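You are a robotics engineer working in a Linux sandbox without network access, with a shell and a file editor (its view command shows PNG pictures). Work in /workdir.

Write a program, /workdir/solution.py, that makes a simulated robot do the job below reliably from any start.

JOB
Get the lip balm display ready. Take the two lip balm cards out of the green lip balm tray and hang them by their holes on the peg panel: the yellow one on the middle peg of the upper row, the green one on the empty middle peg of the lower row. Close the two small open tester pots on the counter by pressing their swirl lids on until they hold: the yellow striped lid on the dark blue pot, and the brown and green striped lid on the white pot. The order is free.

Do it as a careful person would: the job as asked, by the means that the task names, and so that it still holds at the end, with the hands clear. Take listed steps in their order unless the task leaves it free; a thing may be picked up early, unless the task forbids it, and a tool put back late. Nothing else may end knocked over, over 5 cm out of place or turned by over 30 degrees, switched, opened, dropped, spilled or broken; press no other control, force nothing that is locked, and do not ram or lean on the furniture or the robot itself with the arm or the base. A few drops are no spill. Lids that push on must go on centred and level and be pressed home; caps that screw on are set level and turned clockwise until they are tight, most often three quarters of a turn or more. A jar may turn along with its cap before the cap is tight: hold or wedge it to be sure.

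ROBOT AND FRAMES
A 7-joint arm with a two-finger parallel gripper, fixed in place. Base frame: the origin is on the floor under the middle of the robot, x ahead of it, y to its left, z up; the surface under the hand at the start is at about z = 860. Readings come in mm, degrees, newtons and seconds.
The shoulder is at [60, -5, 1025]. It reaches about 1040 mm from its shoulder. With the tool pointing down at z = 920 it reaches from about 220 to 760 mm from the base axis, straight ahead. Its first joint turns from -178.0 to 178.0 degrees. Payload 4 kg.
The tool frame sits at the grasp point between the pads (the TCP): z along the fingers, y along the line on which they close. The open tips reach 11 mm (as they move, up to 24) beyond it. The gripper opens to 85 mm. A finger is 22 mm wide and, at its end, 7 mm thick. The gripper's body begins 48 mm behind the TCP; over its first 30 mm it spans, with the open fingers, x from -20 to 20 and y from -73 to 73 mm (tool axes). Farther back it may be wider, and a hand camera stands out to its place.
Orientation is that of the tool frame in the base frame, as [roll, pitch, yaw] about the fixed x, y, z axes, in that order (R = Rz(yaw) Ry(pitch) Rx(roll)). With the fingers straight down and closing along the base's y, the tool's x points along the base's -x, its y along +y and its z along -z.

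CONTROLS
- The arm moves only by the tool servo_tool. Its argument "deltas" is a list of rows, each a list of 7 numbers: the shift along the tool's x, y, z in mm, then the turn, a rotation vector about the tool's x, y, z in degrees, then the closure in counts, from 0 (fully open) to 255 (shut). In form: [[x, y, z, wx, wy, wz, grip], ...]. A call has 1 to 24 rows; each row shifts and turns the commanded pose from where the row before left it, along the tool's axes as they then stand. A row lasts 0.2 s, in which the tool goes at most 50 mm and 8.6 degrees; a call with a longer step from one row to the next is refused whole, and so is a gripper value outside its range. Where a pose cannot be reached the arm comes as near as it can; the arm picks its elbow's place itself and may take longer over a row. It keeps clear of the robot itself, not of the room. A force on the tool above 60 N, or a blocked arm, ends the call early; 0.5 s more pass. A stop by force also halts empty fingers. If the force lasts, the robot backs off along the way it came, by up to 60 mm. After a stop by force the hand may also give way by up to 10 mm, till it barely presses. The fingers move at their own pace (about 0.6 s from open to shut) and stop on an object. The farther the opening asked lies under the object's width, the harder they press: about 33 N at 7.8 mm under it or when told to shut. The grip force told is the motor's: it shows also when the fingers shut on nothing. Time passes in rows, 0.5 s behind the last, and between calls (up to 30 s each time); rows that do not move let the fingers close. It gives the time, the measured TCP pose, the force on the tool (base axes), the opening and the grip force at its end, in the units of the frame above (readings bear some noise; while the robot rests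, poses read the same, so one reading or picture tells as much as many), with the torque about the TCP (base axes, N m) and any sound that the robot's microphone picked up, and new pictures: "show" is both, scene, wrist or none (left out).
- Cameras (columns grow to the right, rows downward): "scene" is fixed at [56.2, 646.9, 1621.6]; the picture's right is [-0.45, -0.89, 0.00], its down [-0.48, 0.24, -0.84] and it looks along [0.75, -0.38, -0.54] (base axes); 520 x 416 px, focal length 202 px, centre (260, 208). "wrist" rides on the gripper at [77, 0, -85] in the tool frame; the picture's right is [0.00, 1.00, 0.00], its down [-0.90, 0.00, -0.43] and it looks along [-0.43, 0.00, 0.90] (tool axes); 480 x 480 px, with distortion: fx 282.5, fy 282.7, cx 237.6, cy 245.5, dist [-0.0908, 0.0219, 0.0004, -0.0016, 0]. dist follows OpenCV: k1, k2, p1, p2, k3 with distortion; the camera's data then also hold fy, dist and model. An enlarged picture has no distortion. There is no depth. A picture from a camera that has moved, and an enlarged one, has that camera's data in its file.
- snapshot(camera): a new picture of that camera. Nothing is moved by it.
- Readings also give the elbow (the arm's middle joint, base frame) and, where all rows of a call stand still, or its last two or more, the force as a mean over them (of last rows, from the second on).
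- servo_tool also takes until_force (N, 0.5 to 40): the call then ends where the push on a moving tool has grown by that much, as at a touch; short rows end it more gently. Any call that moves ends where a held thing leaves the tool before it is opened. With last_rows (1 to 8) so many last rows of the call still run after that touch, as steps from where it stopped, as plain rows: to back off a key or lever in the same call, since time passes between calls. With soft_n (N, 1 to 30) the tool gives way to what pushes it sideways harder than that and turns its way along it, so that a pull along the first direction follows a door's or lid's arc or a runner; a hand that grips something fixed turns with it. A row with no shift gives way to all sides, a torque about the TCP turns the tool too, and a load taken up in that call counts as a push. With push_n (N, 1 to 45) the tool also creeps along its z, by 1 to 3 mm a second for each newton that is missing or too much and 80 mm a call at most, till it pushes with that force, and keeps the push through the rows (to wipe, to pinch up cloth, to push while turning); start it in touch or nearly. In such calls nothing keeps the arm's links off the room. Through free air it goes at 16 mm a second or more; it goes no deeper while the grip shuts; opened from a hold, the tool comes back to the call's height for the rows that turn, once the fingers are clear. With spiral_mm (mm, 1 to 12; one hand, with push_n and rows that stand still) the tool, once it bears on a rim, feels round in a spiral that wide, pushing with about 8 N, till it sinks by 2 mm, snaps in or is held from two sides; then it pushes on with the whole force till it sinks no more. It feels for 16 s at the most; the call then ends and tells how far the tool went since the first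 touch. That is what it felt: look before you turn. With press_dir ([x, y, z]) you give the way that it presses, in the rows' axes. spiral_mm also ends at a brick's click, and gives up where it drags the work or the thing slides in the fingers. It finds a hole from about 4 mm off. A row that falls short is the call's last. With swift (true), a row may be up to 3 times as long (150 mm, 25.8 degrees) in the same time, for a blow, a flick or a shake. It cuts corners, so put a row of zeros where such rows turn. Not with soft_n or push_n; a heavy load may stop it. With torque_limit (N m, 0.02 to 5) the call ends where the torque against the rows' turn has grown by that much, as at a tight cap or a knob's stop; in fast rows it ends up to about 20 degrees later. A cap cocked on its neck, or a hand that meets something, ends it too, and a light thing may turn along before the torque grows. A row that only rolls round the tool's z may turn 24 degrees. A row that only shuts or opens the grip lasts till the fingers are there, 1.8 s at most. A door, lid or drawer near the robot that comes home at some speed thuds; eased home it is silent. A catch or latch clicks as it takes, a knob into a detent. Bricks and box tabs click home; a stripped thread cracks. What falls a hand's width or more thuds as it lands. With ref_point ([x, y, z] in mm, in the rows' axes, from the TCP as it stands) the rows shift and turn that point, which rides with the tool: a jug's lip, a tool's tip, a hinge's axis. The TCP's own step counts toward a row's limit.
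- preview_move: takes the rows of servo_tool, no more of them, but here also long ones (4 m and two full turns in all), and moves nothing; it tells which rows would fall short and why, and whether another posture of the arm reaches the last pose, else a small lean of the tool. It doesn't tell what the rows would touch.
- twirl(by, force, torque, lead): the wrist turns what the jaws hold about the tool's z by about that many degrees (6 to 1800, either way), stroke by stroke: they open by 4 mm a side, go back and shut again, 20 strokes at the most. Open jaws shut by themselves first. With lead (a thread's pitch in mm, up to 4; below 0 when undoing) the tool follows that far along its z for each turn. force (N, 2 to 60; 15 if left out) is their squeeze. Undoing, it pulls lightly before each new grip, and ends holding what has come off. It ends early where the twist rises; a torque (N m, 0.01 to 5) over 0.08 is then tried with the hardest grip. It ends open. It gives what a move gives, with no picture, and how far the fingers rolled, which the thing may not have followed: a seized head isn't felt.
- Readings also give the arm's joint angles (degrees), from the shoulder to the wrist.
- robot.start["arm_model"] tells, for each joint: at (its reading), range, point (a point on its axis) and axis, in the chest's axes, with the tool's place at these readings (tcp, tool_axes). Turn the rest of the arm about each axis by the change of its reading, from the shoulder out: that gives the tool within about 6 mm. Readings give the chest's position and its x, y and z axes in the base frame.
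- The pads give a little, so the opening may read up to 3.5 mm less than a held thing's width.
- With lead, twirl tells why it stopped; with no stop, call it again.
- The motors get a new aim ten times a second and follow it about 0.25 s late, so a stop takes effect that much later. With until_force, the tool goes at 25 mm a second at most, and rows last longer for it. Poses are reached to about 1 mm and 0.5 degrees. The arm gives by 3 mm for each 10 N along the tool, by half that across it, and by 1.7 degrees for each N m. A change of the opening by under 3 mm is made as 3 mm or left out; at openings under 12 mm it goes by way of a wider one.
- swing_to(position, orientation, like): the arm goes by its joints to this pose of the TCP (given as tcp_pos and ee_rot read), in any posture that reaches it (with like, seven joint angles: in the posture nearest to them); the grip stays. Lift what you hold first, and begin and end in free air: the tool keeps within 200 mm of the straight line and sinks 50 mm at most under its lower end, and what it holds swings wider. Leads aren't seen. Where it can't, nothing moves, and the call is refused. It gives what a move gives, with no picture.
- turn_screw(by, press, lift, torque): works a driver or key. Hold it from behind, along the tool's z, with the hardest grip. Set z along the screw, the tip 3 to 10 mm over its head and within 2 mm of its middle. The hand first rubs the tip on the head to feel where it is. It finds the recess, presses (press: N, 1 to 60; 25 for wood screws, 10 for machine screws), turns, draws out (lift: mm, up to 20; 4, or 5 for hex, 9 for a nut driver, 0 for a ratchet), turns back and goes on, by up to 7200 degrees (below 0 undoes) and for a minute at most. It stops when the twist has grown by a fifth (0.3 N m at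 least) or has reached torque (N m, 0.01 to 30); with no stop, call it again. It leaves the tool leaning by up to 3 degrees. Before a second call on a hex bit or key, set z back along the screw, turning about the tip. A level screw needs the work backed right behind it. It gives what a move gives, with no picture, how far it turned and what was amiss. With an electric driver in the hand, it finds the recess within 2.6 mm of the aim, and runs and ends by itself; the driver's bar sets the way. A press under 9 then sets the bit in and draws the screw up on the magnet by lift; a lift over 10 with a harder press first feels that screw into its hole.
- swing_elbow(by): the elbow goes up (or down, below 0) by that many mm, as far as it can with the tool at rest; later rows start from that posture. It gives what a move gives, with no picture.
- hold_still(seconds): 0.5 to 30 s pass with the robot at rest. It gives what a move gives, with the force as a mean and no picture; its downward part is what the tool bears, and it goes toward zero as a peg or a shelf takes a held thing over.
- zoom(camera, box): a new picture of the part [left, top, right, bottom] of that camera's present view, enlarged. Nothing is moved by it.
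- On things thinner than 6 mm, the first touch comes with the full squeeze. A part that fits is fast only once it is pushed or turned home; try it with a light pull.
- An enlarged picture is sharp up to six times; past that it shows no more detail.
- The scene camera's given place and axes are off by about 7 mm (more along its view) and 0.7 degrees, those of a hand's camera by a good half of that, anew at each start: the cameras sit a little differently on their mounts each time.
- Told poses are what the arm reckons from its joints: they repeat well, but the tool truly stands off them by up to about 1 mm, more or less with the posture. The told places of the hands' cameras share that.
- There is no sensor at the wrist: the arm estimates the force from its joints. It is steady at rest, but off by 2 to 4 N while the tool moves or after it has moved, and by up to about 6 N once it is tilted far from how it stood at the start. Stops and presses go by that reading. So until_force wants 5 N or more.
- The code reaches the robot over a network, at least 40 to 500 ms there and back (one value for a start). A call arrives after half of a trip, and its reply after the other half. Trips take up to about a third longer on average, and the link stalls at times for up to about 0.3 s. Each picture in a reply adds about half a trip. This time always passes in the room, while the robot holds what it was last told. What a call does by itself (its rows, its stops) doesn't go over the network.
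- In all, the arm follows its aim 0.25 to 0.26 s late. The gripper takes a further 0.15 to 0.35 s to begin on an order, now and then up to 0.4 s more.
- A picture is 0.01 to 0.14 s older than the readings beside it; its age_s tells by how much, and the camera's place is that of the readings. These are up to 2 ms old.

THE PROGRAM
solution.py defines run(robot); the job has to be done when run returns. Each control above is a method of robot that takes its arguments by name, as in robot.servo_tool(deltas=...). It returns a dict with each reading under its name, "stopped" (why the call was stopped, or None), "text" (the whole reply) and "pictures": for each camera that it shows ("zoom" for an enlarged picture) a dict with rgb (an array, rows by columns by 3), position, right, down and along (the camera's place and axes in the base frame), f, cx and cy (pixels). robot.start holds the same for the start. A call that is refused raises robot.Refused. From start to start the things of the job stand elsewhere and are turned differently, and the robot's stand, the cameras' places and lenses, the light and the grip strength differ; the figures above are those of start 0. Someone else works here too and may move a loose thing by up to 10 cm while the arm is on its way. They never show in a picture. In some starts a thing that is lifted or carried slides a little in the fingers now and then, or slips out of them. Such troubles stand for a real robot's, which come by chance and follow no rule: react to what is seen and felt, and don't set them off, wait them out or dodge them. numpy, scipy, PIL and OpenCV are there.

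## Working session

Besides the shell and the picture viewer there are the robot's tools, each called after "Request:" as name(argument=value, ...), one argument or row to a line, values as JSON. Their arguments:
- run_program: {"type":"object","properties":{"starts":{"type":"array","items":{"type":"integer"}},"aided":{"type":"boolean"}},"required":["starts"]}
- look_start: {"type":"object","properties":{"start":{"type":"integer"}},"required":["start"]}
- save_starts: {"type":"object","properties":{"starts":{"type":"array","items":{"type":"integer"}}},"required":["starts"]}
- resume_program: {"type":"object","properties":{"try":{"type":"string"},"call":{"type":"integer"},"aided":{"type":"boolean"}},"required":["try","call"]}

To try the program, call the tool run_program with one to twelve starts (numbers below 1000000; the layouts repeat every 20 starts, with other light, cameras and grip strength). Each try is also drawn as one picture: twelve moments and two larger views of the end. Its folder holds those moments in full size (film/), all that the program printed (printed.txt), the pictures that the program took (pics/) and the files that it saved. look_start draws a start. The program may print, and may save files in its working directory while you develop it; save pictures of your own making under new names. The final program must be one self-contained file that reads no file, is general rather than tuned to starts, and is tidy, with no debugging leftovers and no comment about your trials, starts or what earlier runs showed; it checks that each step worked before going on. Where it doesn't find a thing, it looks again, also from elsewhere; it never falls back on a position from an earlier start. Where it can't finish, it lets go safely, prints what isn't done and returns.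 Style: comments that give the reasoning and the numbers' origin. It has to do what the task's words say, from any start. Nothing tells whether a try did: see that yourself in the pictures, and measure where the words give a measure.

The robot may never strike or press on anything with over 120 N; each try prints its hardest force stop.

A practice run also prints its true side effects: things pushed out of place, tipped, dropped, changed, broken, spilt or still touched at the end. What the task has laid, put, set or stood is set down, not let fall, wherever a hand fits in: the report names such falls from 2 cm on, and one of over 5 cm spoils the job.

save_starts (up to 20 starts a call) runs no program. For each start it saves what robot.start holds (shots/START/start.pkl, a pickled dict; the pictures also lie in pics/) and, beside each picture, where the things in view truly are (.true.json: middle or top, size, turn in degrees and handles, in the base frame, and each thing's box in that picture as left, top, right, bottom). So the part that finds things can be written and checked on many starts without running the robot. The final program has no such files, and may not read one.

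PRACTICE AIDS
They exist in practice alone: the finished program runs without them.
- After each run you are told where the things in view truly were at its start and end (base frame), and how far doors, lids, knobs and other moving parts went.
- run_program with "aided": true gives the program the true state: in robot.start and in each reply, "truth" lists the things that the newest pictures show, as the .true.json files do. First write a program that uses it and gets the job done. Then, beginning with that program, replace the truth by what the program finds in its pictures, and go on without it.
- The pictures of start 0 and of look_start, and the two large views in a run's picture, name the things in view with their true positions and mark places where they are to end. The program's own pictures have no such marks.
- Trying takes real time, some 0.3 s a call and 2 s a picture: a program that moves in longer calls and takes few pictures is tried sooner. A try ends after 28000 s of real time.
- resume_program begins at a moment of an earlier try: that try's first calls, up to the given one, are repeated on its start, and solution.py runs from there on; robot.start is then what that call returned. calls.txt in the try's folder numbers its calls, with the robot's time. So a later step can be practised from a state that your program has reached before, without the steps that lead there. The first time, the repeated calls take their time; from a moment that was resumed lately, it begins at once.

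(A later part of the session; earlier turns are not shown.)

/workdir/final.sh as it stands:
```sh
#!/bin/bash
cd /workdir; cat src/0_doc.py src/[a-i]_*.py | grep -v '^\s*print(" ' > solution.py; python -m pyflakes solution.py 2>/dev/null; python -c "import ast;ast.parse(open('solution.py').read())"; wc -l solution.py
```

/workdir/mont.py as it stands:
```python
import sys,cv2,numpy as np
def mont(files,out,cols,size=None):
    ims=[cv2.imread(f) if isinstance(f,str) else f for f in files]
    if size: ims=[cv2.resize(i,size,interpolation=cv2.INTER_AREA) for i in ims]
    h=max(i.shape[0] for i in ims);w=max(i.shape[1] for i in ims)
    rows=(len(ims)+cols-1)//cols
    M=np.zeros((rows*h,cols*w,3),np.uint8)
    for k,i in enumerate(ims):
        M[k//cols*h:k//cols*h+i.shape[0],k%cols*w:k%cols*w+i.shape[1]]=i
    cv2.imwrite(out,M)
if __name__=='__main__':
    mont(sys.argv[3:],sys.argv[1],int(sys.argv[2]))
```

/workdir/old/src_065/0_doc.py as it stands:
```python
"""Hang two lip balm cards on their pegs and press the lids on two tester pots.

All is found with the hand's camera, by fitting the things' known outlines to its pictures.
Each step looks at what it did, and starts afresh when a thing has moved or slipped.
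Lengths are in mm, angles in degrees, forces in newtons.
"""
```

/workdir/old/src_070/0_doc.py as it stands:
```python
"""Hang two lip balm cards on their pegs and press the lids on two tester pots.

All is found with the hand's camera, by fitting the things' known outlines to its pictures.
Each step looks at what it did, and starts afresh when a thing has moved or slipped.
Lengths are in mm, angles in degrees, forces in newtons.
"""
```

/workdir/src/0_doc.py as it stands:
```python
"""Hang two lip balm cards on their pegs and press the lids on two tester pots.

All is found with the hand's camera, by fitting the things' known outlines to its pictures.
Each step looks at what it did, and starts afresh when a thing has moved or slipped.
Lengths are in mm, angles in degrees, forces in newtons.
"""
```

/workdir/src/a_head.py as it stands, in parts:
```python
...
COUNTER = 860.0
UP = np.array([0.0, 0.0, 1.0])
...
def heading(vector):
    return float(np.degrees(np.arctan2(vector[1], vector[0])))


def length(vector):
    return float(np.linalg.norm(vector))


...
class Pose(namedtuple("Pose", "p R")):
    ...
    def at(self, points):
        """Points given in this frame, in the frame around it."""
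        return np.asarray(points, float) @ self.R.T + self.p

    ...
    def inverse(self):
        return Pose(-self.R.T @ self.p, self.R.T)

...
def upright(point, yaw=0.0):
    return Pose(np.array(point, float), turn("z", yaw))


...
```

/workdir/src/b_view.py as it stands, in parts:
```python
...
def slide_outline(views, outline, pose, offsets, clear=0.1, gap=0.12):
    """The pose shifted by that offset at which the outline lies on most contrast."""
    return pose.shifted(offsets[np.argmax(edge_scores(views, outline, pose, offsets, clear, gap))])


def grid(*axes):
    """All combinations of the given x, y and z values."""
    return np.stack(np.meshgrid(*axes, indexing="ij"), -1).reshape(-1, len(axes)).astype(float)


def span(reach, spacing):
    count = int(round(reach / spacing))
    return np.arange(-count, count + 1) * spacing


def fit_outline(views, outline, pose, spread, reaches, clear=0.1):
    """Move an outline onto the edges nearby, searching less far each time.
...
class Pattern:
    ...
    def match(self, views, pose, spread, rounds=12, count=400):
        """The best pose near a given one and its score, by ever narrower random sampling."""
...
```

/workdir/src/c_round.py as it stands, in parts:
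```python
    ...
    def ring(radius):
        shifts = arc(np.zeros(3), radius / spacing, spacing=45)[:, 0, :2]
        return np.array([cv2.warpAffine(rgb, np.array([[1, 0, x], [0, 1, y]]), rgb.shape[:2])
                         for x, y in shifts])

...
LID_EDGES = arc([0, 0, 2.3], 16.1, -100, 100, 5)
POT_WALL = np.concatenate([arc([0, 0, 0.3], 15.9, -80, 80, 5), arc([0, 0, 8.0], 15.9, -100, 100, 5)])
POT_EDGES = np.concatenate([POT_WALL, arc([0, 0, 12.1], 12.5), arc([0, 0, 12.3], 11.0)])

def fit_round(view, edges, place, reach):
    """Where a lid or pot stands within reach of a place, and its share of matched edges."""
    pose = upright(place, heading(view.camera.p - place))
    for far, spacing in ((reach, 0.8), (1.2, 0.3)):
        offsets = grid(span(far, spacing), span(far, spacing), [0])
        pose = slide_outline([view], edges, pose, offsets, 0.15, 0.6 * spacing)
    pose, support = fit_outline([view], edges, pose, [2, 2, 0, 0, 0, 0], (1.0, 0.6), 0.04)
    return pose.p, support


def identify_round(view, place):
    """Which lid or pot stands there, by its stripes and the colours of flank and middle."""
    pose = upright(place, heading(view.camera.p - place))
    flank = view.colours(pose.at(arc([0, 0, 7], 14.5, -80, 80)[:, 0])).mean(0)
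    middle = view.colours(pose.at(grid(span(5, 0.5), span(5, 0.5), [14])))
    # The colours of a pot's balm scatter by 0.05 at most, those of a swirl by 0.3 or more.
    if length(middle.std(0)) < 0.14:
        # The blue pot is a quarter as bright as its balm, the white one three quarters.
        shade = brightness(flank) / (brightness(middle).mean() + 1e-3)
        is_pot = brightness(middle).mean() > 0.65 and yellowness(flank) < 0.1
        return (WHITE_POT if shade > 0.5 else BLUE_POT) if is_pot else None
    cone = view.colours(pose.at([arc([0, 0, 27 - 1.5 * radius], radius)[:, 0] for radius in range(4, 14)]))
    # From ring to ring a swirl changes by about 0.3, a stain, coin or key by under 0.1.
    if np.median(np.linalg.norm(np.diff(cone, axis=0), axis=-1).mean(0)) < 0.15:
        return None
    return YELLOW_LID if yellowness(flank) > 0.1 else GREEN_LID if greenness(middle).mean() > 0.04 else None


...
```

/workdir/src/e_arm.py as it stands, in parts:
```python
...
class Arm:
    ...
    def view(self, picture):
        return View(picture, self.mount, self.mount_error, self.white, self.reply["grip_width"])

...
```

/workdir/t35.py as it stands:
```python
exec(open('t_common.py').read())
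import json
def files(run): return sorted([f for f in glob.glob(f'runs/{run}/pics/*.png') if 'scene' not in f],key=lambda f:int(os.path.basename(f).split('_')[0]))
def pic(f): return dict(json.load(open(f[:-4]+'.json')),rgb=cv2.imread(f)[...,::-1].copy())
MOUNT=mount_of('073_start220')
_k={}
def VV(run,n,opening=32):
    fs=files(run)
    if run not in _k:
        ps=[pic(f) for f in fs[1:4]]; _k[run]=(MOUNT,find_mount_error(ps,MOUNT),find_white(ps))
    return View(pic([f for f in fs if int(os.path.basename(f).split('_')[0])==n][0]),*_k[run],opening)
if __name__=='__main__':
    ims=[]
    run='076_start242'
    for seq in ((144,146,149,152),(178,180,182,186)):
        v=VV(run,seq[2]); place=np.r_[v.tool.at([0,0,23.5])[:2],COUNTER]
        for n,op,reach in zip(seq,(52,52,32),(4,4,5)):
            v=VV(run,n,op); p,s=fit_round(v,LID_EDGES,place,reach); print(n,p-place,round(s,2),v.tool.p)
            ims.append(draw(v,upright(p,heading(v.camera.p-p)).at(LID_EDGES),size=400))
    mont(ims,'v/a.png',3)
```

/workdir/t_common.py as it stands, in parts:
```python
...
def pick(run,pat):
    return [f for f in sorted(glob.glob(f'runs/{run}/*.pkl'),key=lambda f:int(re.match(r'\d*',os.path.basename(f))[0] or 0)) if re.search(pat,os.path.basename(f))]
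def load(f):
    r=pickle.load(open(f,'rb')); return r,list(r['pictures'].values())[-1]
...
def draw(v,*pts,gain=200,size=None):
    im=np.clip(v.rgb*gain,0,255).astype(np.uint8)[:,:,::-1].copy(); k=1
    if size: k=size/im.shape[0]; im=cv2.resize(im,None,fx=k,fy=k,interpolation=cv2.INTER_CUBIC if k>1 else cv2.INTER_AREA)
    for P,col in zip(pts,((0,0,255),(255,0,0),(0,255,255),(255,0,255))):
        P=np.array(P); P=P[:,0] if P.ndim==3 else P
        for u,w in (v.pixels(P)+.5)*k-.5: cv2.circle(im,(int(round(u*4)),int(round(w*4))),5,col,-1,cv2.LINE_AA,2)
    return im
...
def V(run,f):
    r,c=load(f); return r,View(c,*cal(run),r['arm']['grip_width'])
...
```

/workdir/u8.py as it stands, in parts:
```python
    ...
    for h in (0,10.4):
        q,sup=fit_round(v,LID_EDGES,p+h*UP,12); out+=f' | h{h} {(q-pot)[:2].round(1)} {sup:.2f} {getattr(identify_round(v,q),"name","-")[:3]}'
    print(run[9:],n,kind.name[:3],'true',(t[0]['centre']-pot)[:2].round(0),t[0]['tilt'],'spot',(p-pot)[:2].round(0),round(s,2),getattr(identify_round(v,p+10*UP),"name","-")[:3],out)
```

View /workdir/v/a.png

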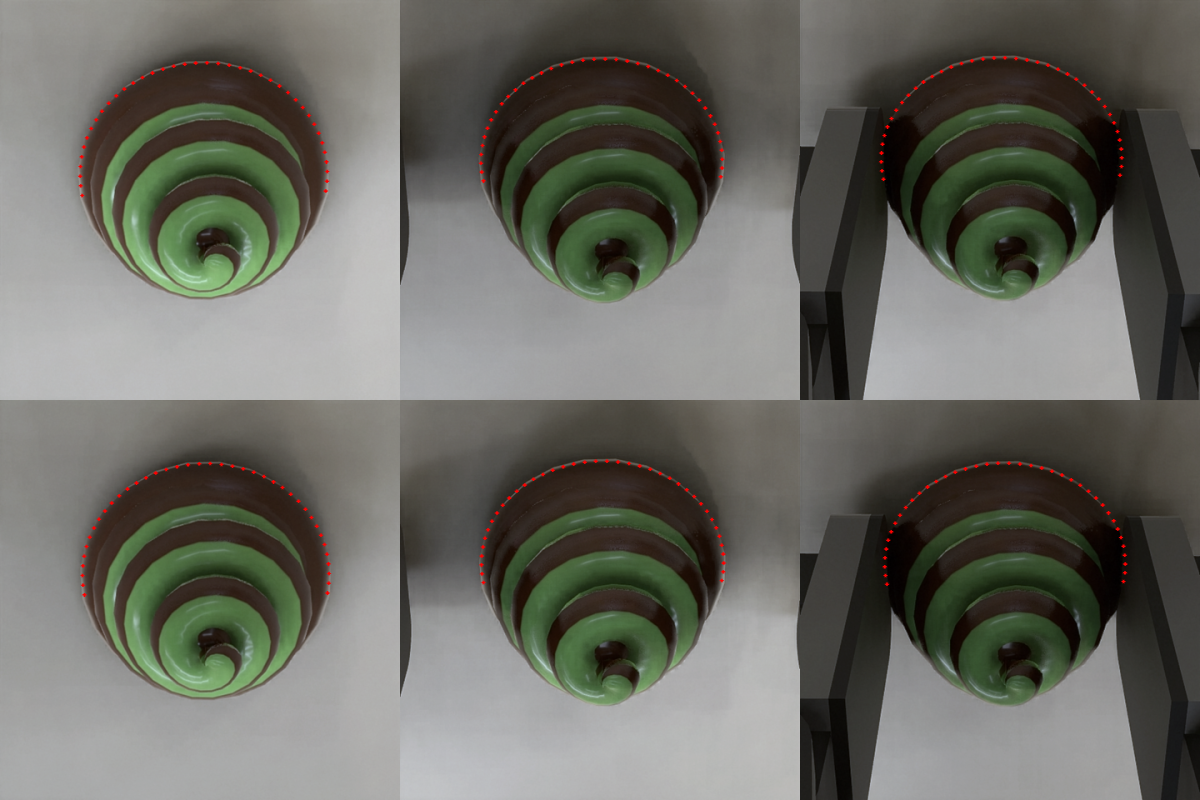

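```bash
cd /workdir && cat > t36.py <<'E'
exec(open('t35.py').read().split("if __name__")[0])
import sys
# logged shifts between last 'lid' fit and 'gripped' fit in the dev runs
D=[]
for f in sorted(glob.glob('runs/0[4-7]*/log.txt')):
    last=None
    for l in open(f):
        m=re.match(r' (lid|gripped) \[(.*?)\] ([\d.]+)',l)
        if m:
            p=np.array(m[2].split(),float)
            if m[1]=='lid': last=p
            else: D.append((round(length(p-last),1),float(m[3]),f[5:-8]))
d=np.array([x[0] for x in D]); print(len(d),np.percentile(d,[50,90,95]),sorted(D)[-16:])
# the final runs: gripped pictures
def seqs(run):
    fs=files(run); n=[int(os.path.basename(f).split('_')[0]) for f in fs]
    out=[]
    for i,f in enumerate(fs[:-1]):
        if i>8 and all('zoom' in g for g in fs[i-2:i+2]):
            t=[VV(run,n[k]).tool.p for k in (i-2,i-1,i,i+1)]
            if 925<t[0][2]<940 and t[1][2]<892 and t[2][2]<892 and length(t[1]-t[2])<3: out.append(n[i-2:i+2])
    return out
S={os.path.basename(r):seqs(os.path.basename(r)) for r in sorted(glob.glob('runs/07[56]_*'))}
pickle.dump(S,open('v/seqs.pkl','wb'))
rng=np.random.default_rng(0)
for run,ss in S.items():
    o=[]
    for s in ss:
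        v=VV(run,s[2]); place=np.r_[v.tool.at([0,0,23.5])[:2],COUNTER]
        r=[]
        for n,op,reach in zip(s,(52,52,32),(4,4,5)):
            v=VV(run,n,op); r.append(sum(length(fit_round(v,LID_EDGES,place+np.r_[rng.normal(size=2)*.6,0],reach)[0]-place)>2.5 for _ in range(10)))
        o.append(f'{s[2]}:{r[0]},{r[1]},{r[2]}')
    print(run[-3:],*o,end=' | ')
E
python t36.py
```

```text
81 [0.4 1.2 1.3] [(0.8, 1.0, '063_start224'), (0.9, 0.59, '061_start16'), (0.9, 0.82, '061_start16'), (1.0, 0.9, '063_start228'), (1.0, 0.91, '063_start220'), (1.0, 0.94, '062_start215'), (1.0, 0.94, '074_start220'), (1.2, 0.97, '063_start218'), (1.3, 0.5, '062_start215'), (1.3, 0.73, '062_start212'), (1.3, 0.83, '063_start222'), (1.3, 0.92, '063_start223'), (1.4, 1.0, '063_start220'), (1.6, 0.77, '063_start229'), (1.9, 1.0, '063_start229'), (2.1, 0.89, '063_start224')]
230 100:0,0,0 151:0,0,0 | 231 144:0,0,0 194:0,0,0 | 232 204:0,0,0 250:0,0,3 280:0,0,2 | 233 197:0,0,0 240:0,0,0 | 234 94:0,0,0 144:0,0,0 | 235 97:0,0,0 145:0,0,0 | 236 143:0,0,0 188:0,0,0 | 237 95:0,0,0 143:0,0,0 | 238 112:0,0,0 161:0,0,0 | 239 101:0,0,0 149:0,0,0 185:0,0,0 218:0,0,0 | 240 94:0,0,0 141:0,0,0 175:0,0,0 | 241 97:0,0,0 146:0,0,0 179:0,0,0 | 242 99:0,0,0 149:0,0,2 182:0,1,3 | 243 96:0,0,0 143:0,0,0 | 244 93:0,0,0 142:0,0,0 | 245 126:0,0,0 174:0,0,3 | 246 98:0,0,0 146:0,0,0 | 247 97:0,0,0 143:0,0,0 | 248 106:0,0,0 159:0,0,0 192:0,0,0 | 249 98:0,0,0 147:0,0,0 | 
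```

```bash
cd /workdir && cat > t37.py <<'E'
exec(open('t35.py').read().split("if __name__")[0])
S=pickle.load(open('v/seqs.pkl','rb')); ims=[]
for run,ss in S.items():
    fs=files(run); N=[int(os.path.basename(f).split('_')[0]) for f in fs]
    for s in ss:
        v=VV(run,s[2]); place=np.r_[v.tool.at([0,0,23.5])[:2],COUNTER]
        seen,sup=fit_round(v,LID_EDGES,place,2.5); held=v.tool.inverse().at(seen); o=[]
        i=N.index(s[3])
        while i<len(N) and 'zoom' in fs[i]:
            w=VV(run,N[i])
            if w.tool.p[2]>912 or w.tool.p[2]<896.5: break
            e=w.tool.at(held); rim,rs=fit_round(w,LID_EDGES,e,3)
            pl,ps=fit_round(w,POT_WALL,np.r_[e[:2],COUNTER],2)
            d=w.tool.R.T@(rim-e); o.append(f'{N[i]}: {d[0]:.1f},{d[1]:.1f} r{rs:.2f} p{ps:.2f}')
            if length(d)>1.2 or ps<.56 or rs<.45:
                im=draw(w,upright(rim,heading(w.camera.p-rim)).at(LID_EDGES),upright(e,heading(w.camera.p-e)).at(LID_EDGES),upright(pl,heading(w.camera.p-pl)).at(POT_WALL),size=400,gain=260); cv2.putText(im,f'{run[-3:]} {N[i]}',(4,390),0,.7,(0,0,255),2); ims.append(im)
            i+=1
        print(run[-3:],f'{sup:.2f}',' | '.join(o))
mont(ims,'v/a.png',4)
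E
python t37.py
```

```text
230 0.82 103: 0.1,0.0 r0.71 p0.90
230 0.88 155: -0.0,0.1 r0.94 p0.96
231 0.88 147: 0.1,-0.0 r0.91 p0.94
231 0.85 197: -0.1,0.0 r0.76 p0.93 | 203: 0.1,-0.0 r0.76 p0.89
232 1.00 207: 0.2,-0.0 r0.79 p0.93
232 0.94 253: -0.2,0.1 r0.97 p0.90
232 0.88 283: -0.1,0.0 r0.88 p0.89
233 0.79 201: 0.1,-0.0 r0.85 p0.96
233 0.82 243: -0.3,0.1 r0.74 p0.97
234 0.90 98: 0.1,-0.0 r0.87 p0.94
234 1.00 148: -0.2,0.0 r1.00 p0.92
235 0.77 100: 0.1,-0.0 r0.74 p0.92
235 0.95 148: -0.1,0.1 r0.92 p0.83
236 0.87 146: 0.1,-0.1 r0.87 p0.92
236 0.97 191: 0.0,-0.0 r1.00 p0.98
237 0.82 98: 0.1,-0.1 r0.79 p0.94
237 0.70 146: -0.1,0.1 r0.74 p0.92
238 0.88 115: 0.1,0.0 r0.80 p0.88
238 0.75 165: -0.1,0.0 r0.75 p0.92
239 0.86 105: 0.1,-0.2 r0.83 p0.89
239 0.86 152: -0.1,0.1 r0.78 p0.93 | 158: 2.7,0.6 r0.60 p0.90
239 0.86 189: -0.0,0.1 r0.91 p0.96 | 192: 2.8,0.4 r0.60 p0.92
239 0.83 221: -0.0,0.1 r0.84 p0.94
240 1.00 97: 0.1,0.0 r1.00 p0.96
240 0.91 144: -0.1,0.1 r0.88 p0.93 | 149: 2.1,0.2 r0.68 p0.94
240 0.97 178: -0.1,0.0 r0.97 p0.89
241 0.94 100: 0.1,-0.0 r0.90 p0.88
241 0.84 149: -0.2,-0.0 r0.94 p0.95 | 152: -0.0,0.0 r0.87 p0.92
241 0.87 182: -0.1,0.0 r0.87 p0.94
242 0.78 102: 0.1,0.0 r0.75 p0.90
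242 0.78 152: -0.1,0.0 r0.88 p0.91 | 155: -0.1,0.0 r0.84 p0.48
242 0.88 186: -0.1,0.0 r0.84 p0.93
243 0.79 99: 0.1,0.0 r0.79 p0.92
243 0.85 146: -0.1,0.1 r0.82 p0.97
244 0.87 96: 0.0,-0.1 r0.87 p0.91
244 0.87 145: 0.0,0.2 r0.77 p0.96 | 150: 0.1,0.2 r0.87 p0.91
245 0.97 130: 0.0,0.1 r0.97 p0.90
245 0.94 177: -0.1,-0.0 r0.90 p0.90
246 0.93 101: -0.0,-0.1 r0.97 p0.94
246 0.97 149: -0.0,0.1 r0.97 p0.79
247 0.81 100: -0.0,-0.0 r0.77 p0.91
247 0.97 146: -0.1,-0.0 r0.93 p0.97
248 1.00 109: 0.1,-0.0 r1.00 p0.89 | 115: 0.1,-0.0 r0.97 p0.92
248 0.91 162: -0.1,0.0 r0.94 p0.91 | 166: -0.1,0.0 r0.91 p0.87
248 0.88 195: -0.1,0.0 r0.97 p0.89
249 0.91 101: 0.1,-0.1 r0.79 p0.94
249 0.85 151: -0.2,0.1 r0.94 p0.86
```

View /workdir/v/a.png

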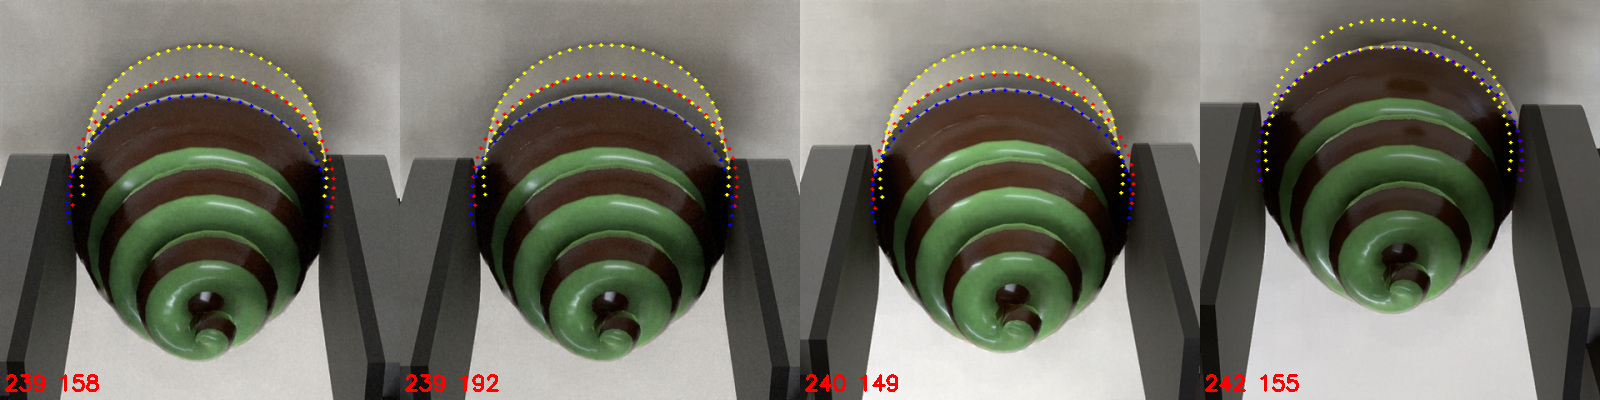

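```bash
cd /workdir && cp -r src old/src_076 && python - <<'E'
p='src/c_round.py'; s=open(p).read()
old=s[s.index("def fit_round("):s.index("def identify_round(")]
new='''def fit_round(view, edges, place, reach):
    """Where a lid or pot stands within reach of a place, and its share of matched edges.

    A lid's stripe or a pot's shoulder can show more contrast than a rim in the shade,
    but matches less of the ring. So the given place is always tried as well.
    """
    def slid(pose, far, spacing):
        offsets = grid(span(far, spacing), span(far, spacing), [0])
        return slide_outline([view], edges, pose, offsets, 0.15, 0.6 * spacing)

    given = upright(place, heading(view.camera.p - place))
    fits = [fit_outline([view], edges, slid(rough, 1.2, 0.3), [2, 2, 0, 0, 0, 0], (1.0, 0.6), 0.04)
            for rough in (given, slid(given, reach, 0.8))]
    pose, support = max(fits, key=lambda fit: fit[1])
    return pose.p, support


'''
open('old/fit_round_old.py','w').write(old.replace('def fit_round(','def fit_old('))
open(p,'w').write(s.replace(old,new))
E
cat > t38.py <<'E'
exec(open('t35.py').read().split("if __name__")[0]); exec(open('old/fit_round_old.py').read())
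from collections import Counter
S=pickle.load(open('v/seqs.pkl','rb')); rng=np.random.default_rng(0); C=Counter(); bad=Counter()
J=lambda s: np.r_[rng.normal(size=2)*s,0]
def T(tag,name,v,edges,true,reach,s,tol):
    for _ in range(8):
        g=true+J(s)
        for fn,f in (('old',fit_old),('new',fit_round)):
            p,sup=f(v,edges,g,reach); C[tag,fn,'n']+=1
            if length(p-true)>tol:
                C[tag,fn,'bad']+=1
                if fn=='new': bad[tag,name,round(length(p-true),1),round(sup,2)]+=1
for run,ss in S.items():
    fs=files(run); N=[int(os.path.basename(f).split('_')[0]) for f in fs]
    for s in ss:
        v=VV(run,s[2]); place=np.r_[v.tool.at([0,0,23.5])[:2],COUNTER]
        seen,sup=fit_round(v,LID_EDGES,place,1); held=v.tool.inverse().at(seen)
        T('grip',(run[-3:],s[2]),v,LID_EDGES,seen,5,.7,.6)
        i=N.index(s[3]); pl=None
        while i<len(N) and 'zoom' in fs[i]:
            w=VV(run,N[i])
            if w.tool.p[2]>912 or w.tool.p[2]<896.5: break
            e=w.tool.at(held); T('rim',(run[-3:],N[i]),w,LID_EDGES,e,3,.25,.6)
            if pl is None: pl=fit_round(w,POT_WALL,np.r_[e[:2],COUNTER],2)[0]
            T('pot',(run[-3:],N[i]),w,POT_WALL,pl,2,.6,.6)
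            i+=1
print(sorted(C.items())); print(bad)
E
time python t38.py
```

```text
[(('grip', 'new', 'n'), 376), (('grip', 'old', 'bad'), 6), (('grip', 'old', 'n'), 376), (('pot', 'new', 'bad'), 7), (('pot', 'new', 'n'), 448), (('pot', 'old', 'bad'), 9), (('pot', 'old', 'n'), 448), (('rim', 'new', 'n'), 448), (('rim', 'old', 'bad'), 16), (('rim', 'old', 'n'), 448)]
Counter({('pot', ('242', 155), 4.3, 0.43): 1, ('pot', ('242', 155), 2.2, 0.43): 1, ('pot', ('242', 155), 2.7, 0.44): 1, ('pot', ('242', 155), 2.0, 0.48): 1, ('pot', ('242', 155), 4.4, 0.41): 1, ('pot', ('242', 155), 1.9, 0.46): 1, ('pot', ('242', 155), 2.2, 0.42): 1})
real	0m20.035s
user	0m19.560s
sys	0m0.903s
```

```bash
cd /workdir && cat > t39.py <<'E'
exec(open('t35.py').read().split("if __name__")[0]); exec(open('old/fit_round_old.py').read())
ims=[]
for run,loc,grip,ent,true in (('076_start248',151,159,(162,166),[404,-120,860]),('076_start241',140,146,(149,152),[259,38,860])):
    N=[int(os.path.basename(f).split('_')[0]) for f in files(run)]; loc=N[N.index(grip)-3]
    for fn in (fit_old,fit_round):
        pl,s=fn(VV(run,loc,52),POT_EDGES,np.array(true,float),12); print(run,fn.__name__,'locate',pl,round(s,2))
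        for n in ent:
            w=VV(run,n); p,s=fn(w,POT_WALL,pl,2); q,t=fn(w,POT_WALL,pl,8); print('  ',n,w.tool.p,p,round(s,2),q,round(t,2)); pl=p if s>=.7 else q
            if fn is fit_old: ims.append(draw(w,upright(pl,heading(w.camera.p-pl)).at(POT_WALL),size=400,gain=260))
mont(ims,'v/a.png',4)
E
python t39.py; sed -n 140,152p runs/076_start248/calls.txt | tr '\n' ';'
```

```text
076_start248 fit_old locate [ 404.27 -121.09  860.  ] 0.93
   162 [ 403.83 -120.54  904.14] [ 403.54 -121.5   860.  ] 0.89 [ 399.17 -116.48  860.  ] 0.49
   166 [ 403.96 -122.03  899.24] [ 401.28 -120.16  860.  ] 0.52 [ 401.28 -120.16  860.  ] 0.52
076_start248 fit_round locate [ 404.27 -121.09  860.  ] 0.93
   162 [ 403.83 -120.54  904.14] [ 403.54 -121.5   860.  ] 0.92 [ 403.54 -121.5   860.  ] 0.92
   166 [ 403.96 -122.03  899.24] [ 403.95 -121.39  860.  ] 0.87 [ 403.95 -121.39  860.  ] 0.87
076_start241 fit_old locate [259.75  38.49 860.  ] 0.84
   149 [260.32  37.55 904.21] [259.07  37.53 860.  ] 0.97 [259.07  37.53 860.  ] 0.97
   152 [260.14  38.09 899.2 ] [259.32  37.19 860.  ] 0.92 [259.32  37.19 860.  ] 0.92
076_start241 fit_round locate [259.75  38.49 860.  ] 0.84
   149 [260.32  37.55 904.21] [259.07  37.53 860.  ] 0.97 [259.07  37.53 860.  ] 0.97
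   152 [260.14  38.09 899.2 ] [259.32  37.19 860.  ] 0.92 [259.32  37.19 860.  ] 0.92
140 214.0 s zoom;141 215.0 s servo_tool;142 217.3 s servo_tool;143 220.3 s servo_tool;144 221.8 s servo_tool;145 223.2 s servo_tool;146 224.5 s servo_tool;147 225.7 s servo_tool;148 226.9 s servo_tool;149 228.2 s servo_tool;150 229.4 s servo_tool;151 230.2 s swing_to;152 234.4 s servo_tool;
```

```bash
cd /workdir && cat > t40.py <<'E'
exec(open('t_common.py').read()); exec(open('old/fit_round_old.py').read())
rows=[];H=[]
for f in sorted(glob.glob('runs/0[4-7]*/log.txt')):
    run=f.split('/')[1]; L=open(f).read().split('\n'); pot=None
    for i,l in enumerate(L):
        m=re.match(r' enter \[.*?\] [\d.]+ \[(.*?)\]',l)
        if m: pot=np.array(m[1].split(),float)
        if l.startswith((' seated',' holds')):
            z=re.match(r'\s*(\d+) (\w+) zoom',L[i-1])
            fs=z and pick(run,r'^0*%s_'%z[1])
            if not fs or not pick(run,'__init__'): continue
            try: r,v=V(run,fs[0])
            except Exception as e: continue
            if l.startswith(' seated') and pot is not None:
                seat=pot+10.4*UP; o=[]
                for fn in (fit_old,fit_round):
                    rim,s=fn(v,LID_EDGES,seat,4); o+=[round(length(rim-seat),1),round(s,2)]
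                rows.append((run,z[1],*o,o[1]>=.45 and o[0]<=3,o[3]>=.45 and o[2]<=3))
            elif l.startswith(' holds'):
                up=np.r_[v.tool.at([0,0,23.5])[:2],COUNTER]
                H.append((run,z[1],*[round(fn(v,POT_WALL,at,2.5)[1],2) for fn in (fit_old,fit_round) for at in (up,up+11.7*UP)]))
print(len(rows),[r for r in rows if not(r[-1] and r[-2])]); print('max seat offset old/new',max(r[2] for r in rows if r[-2]),max(r[4] for r in rows if r[-1]))
h=np.array([x[2:] for x in H]); print(len(H),np.percentile(h,[0,5,50,95,100],axis=0)); print([x for x in H if not x[5]>max(x[4],.75) or not x[3]>max(x[2],.75)])
E
time python t40.py
```

```text
36 []
max seat offset old/new 1.2 1.2
62 [[0.15 0.28 0.15 0.28]
 [0.38 0.4  0.4  0.44]
 [0.53 0.89 0.54 0.9 ]
 [0.97 0.98 0.97 0.98]
 [1.   1.   1.   1.  ]]
[('057_start215', '131', 0.53, 0.55, 0.53, 0.89), ('061_start16', '103', 0.43, 0.36, 0.43, 0.36), ('061_start16', '141', 0.96, 0.44, 0.96, 0.44), ('061_start16', '181', 0.97, 0.49, 0.97, 0.49), ('061_start212', '55', 0.58, 0.59, 0.58, 0.61), ('061_start3', '41', 0.41, 0.62, 0.41, 0.62), ('062_start16', '59', 0.9, 0.54, 0.9, 0.54), ('062_start16', '96', 0.15, 0.28, 0.15, 0.28), ('062_start212', '59', 0.97, 0.68, 0.97, 0.68), ('062_start212', '162', 0.89, 0.53, 0.89, 0.53), ('062_start212', '199', 0.83, 0.68, 0.83, 0.68), ('062_start212', '238', 0.89, 0.55, 0.9, 0.55), ('062_start215', '37', 0.9, 0.56, 0.9, 0.63), ('062_start215', '92', 0.99, 0.62, 0.99, 0.62), ('062_start215', '188', 0.82, 0.5, 0.82, 0.5), ('062_start215', '257', 0.52, 0.38, 0.64, 0.61), ('062_start3', '37', 0.9, 0.4, 0.9, 0.4), ('062_start3', '76', 0.9, 0.56, 0.9, 0.56), ('062_start3', '113', 0.88, 0.43, 0.88, 0.44), ('062_start3', '211', 1.0, 0.51, 1.0, 0.51), ('062_start3', '251', 0.46, 0.4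, 0.46, 0.47), ('063_start228', '144', 0.55, 0.55, 0.55, 0.55), ('063_start229', '144', 0.51, 0.52, 0.51, 0.74)]
real	0m7.393s
user	0m6.758s
sys	0m0.642s
```

```bash
cd /workdir && ./final.sh; awk 'length>120{print FILENAME": "FNR": "length}' solution.py; diff old/final_075.py solution.py | wc -l; md5sum solution.py; cp solution.py old/final_077.py
```

```text
1636 solution.py
21
047bc6715e47517f888fef0934c48693  solution.py
```

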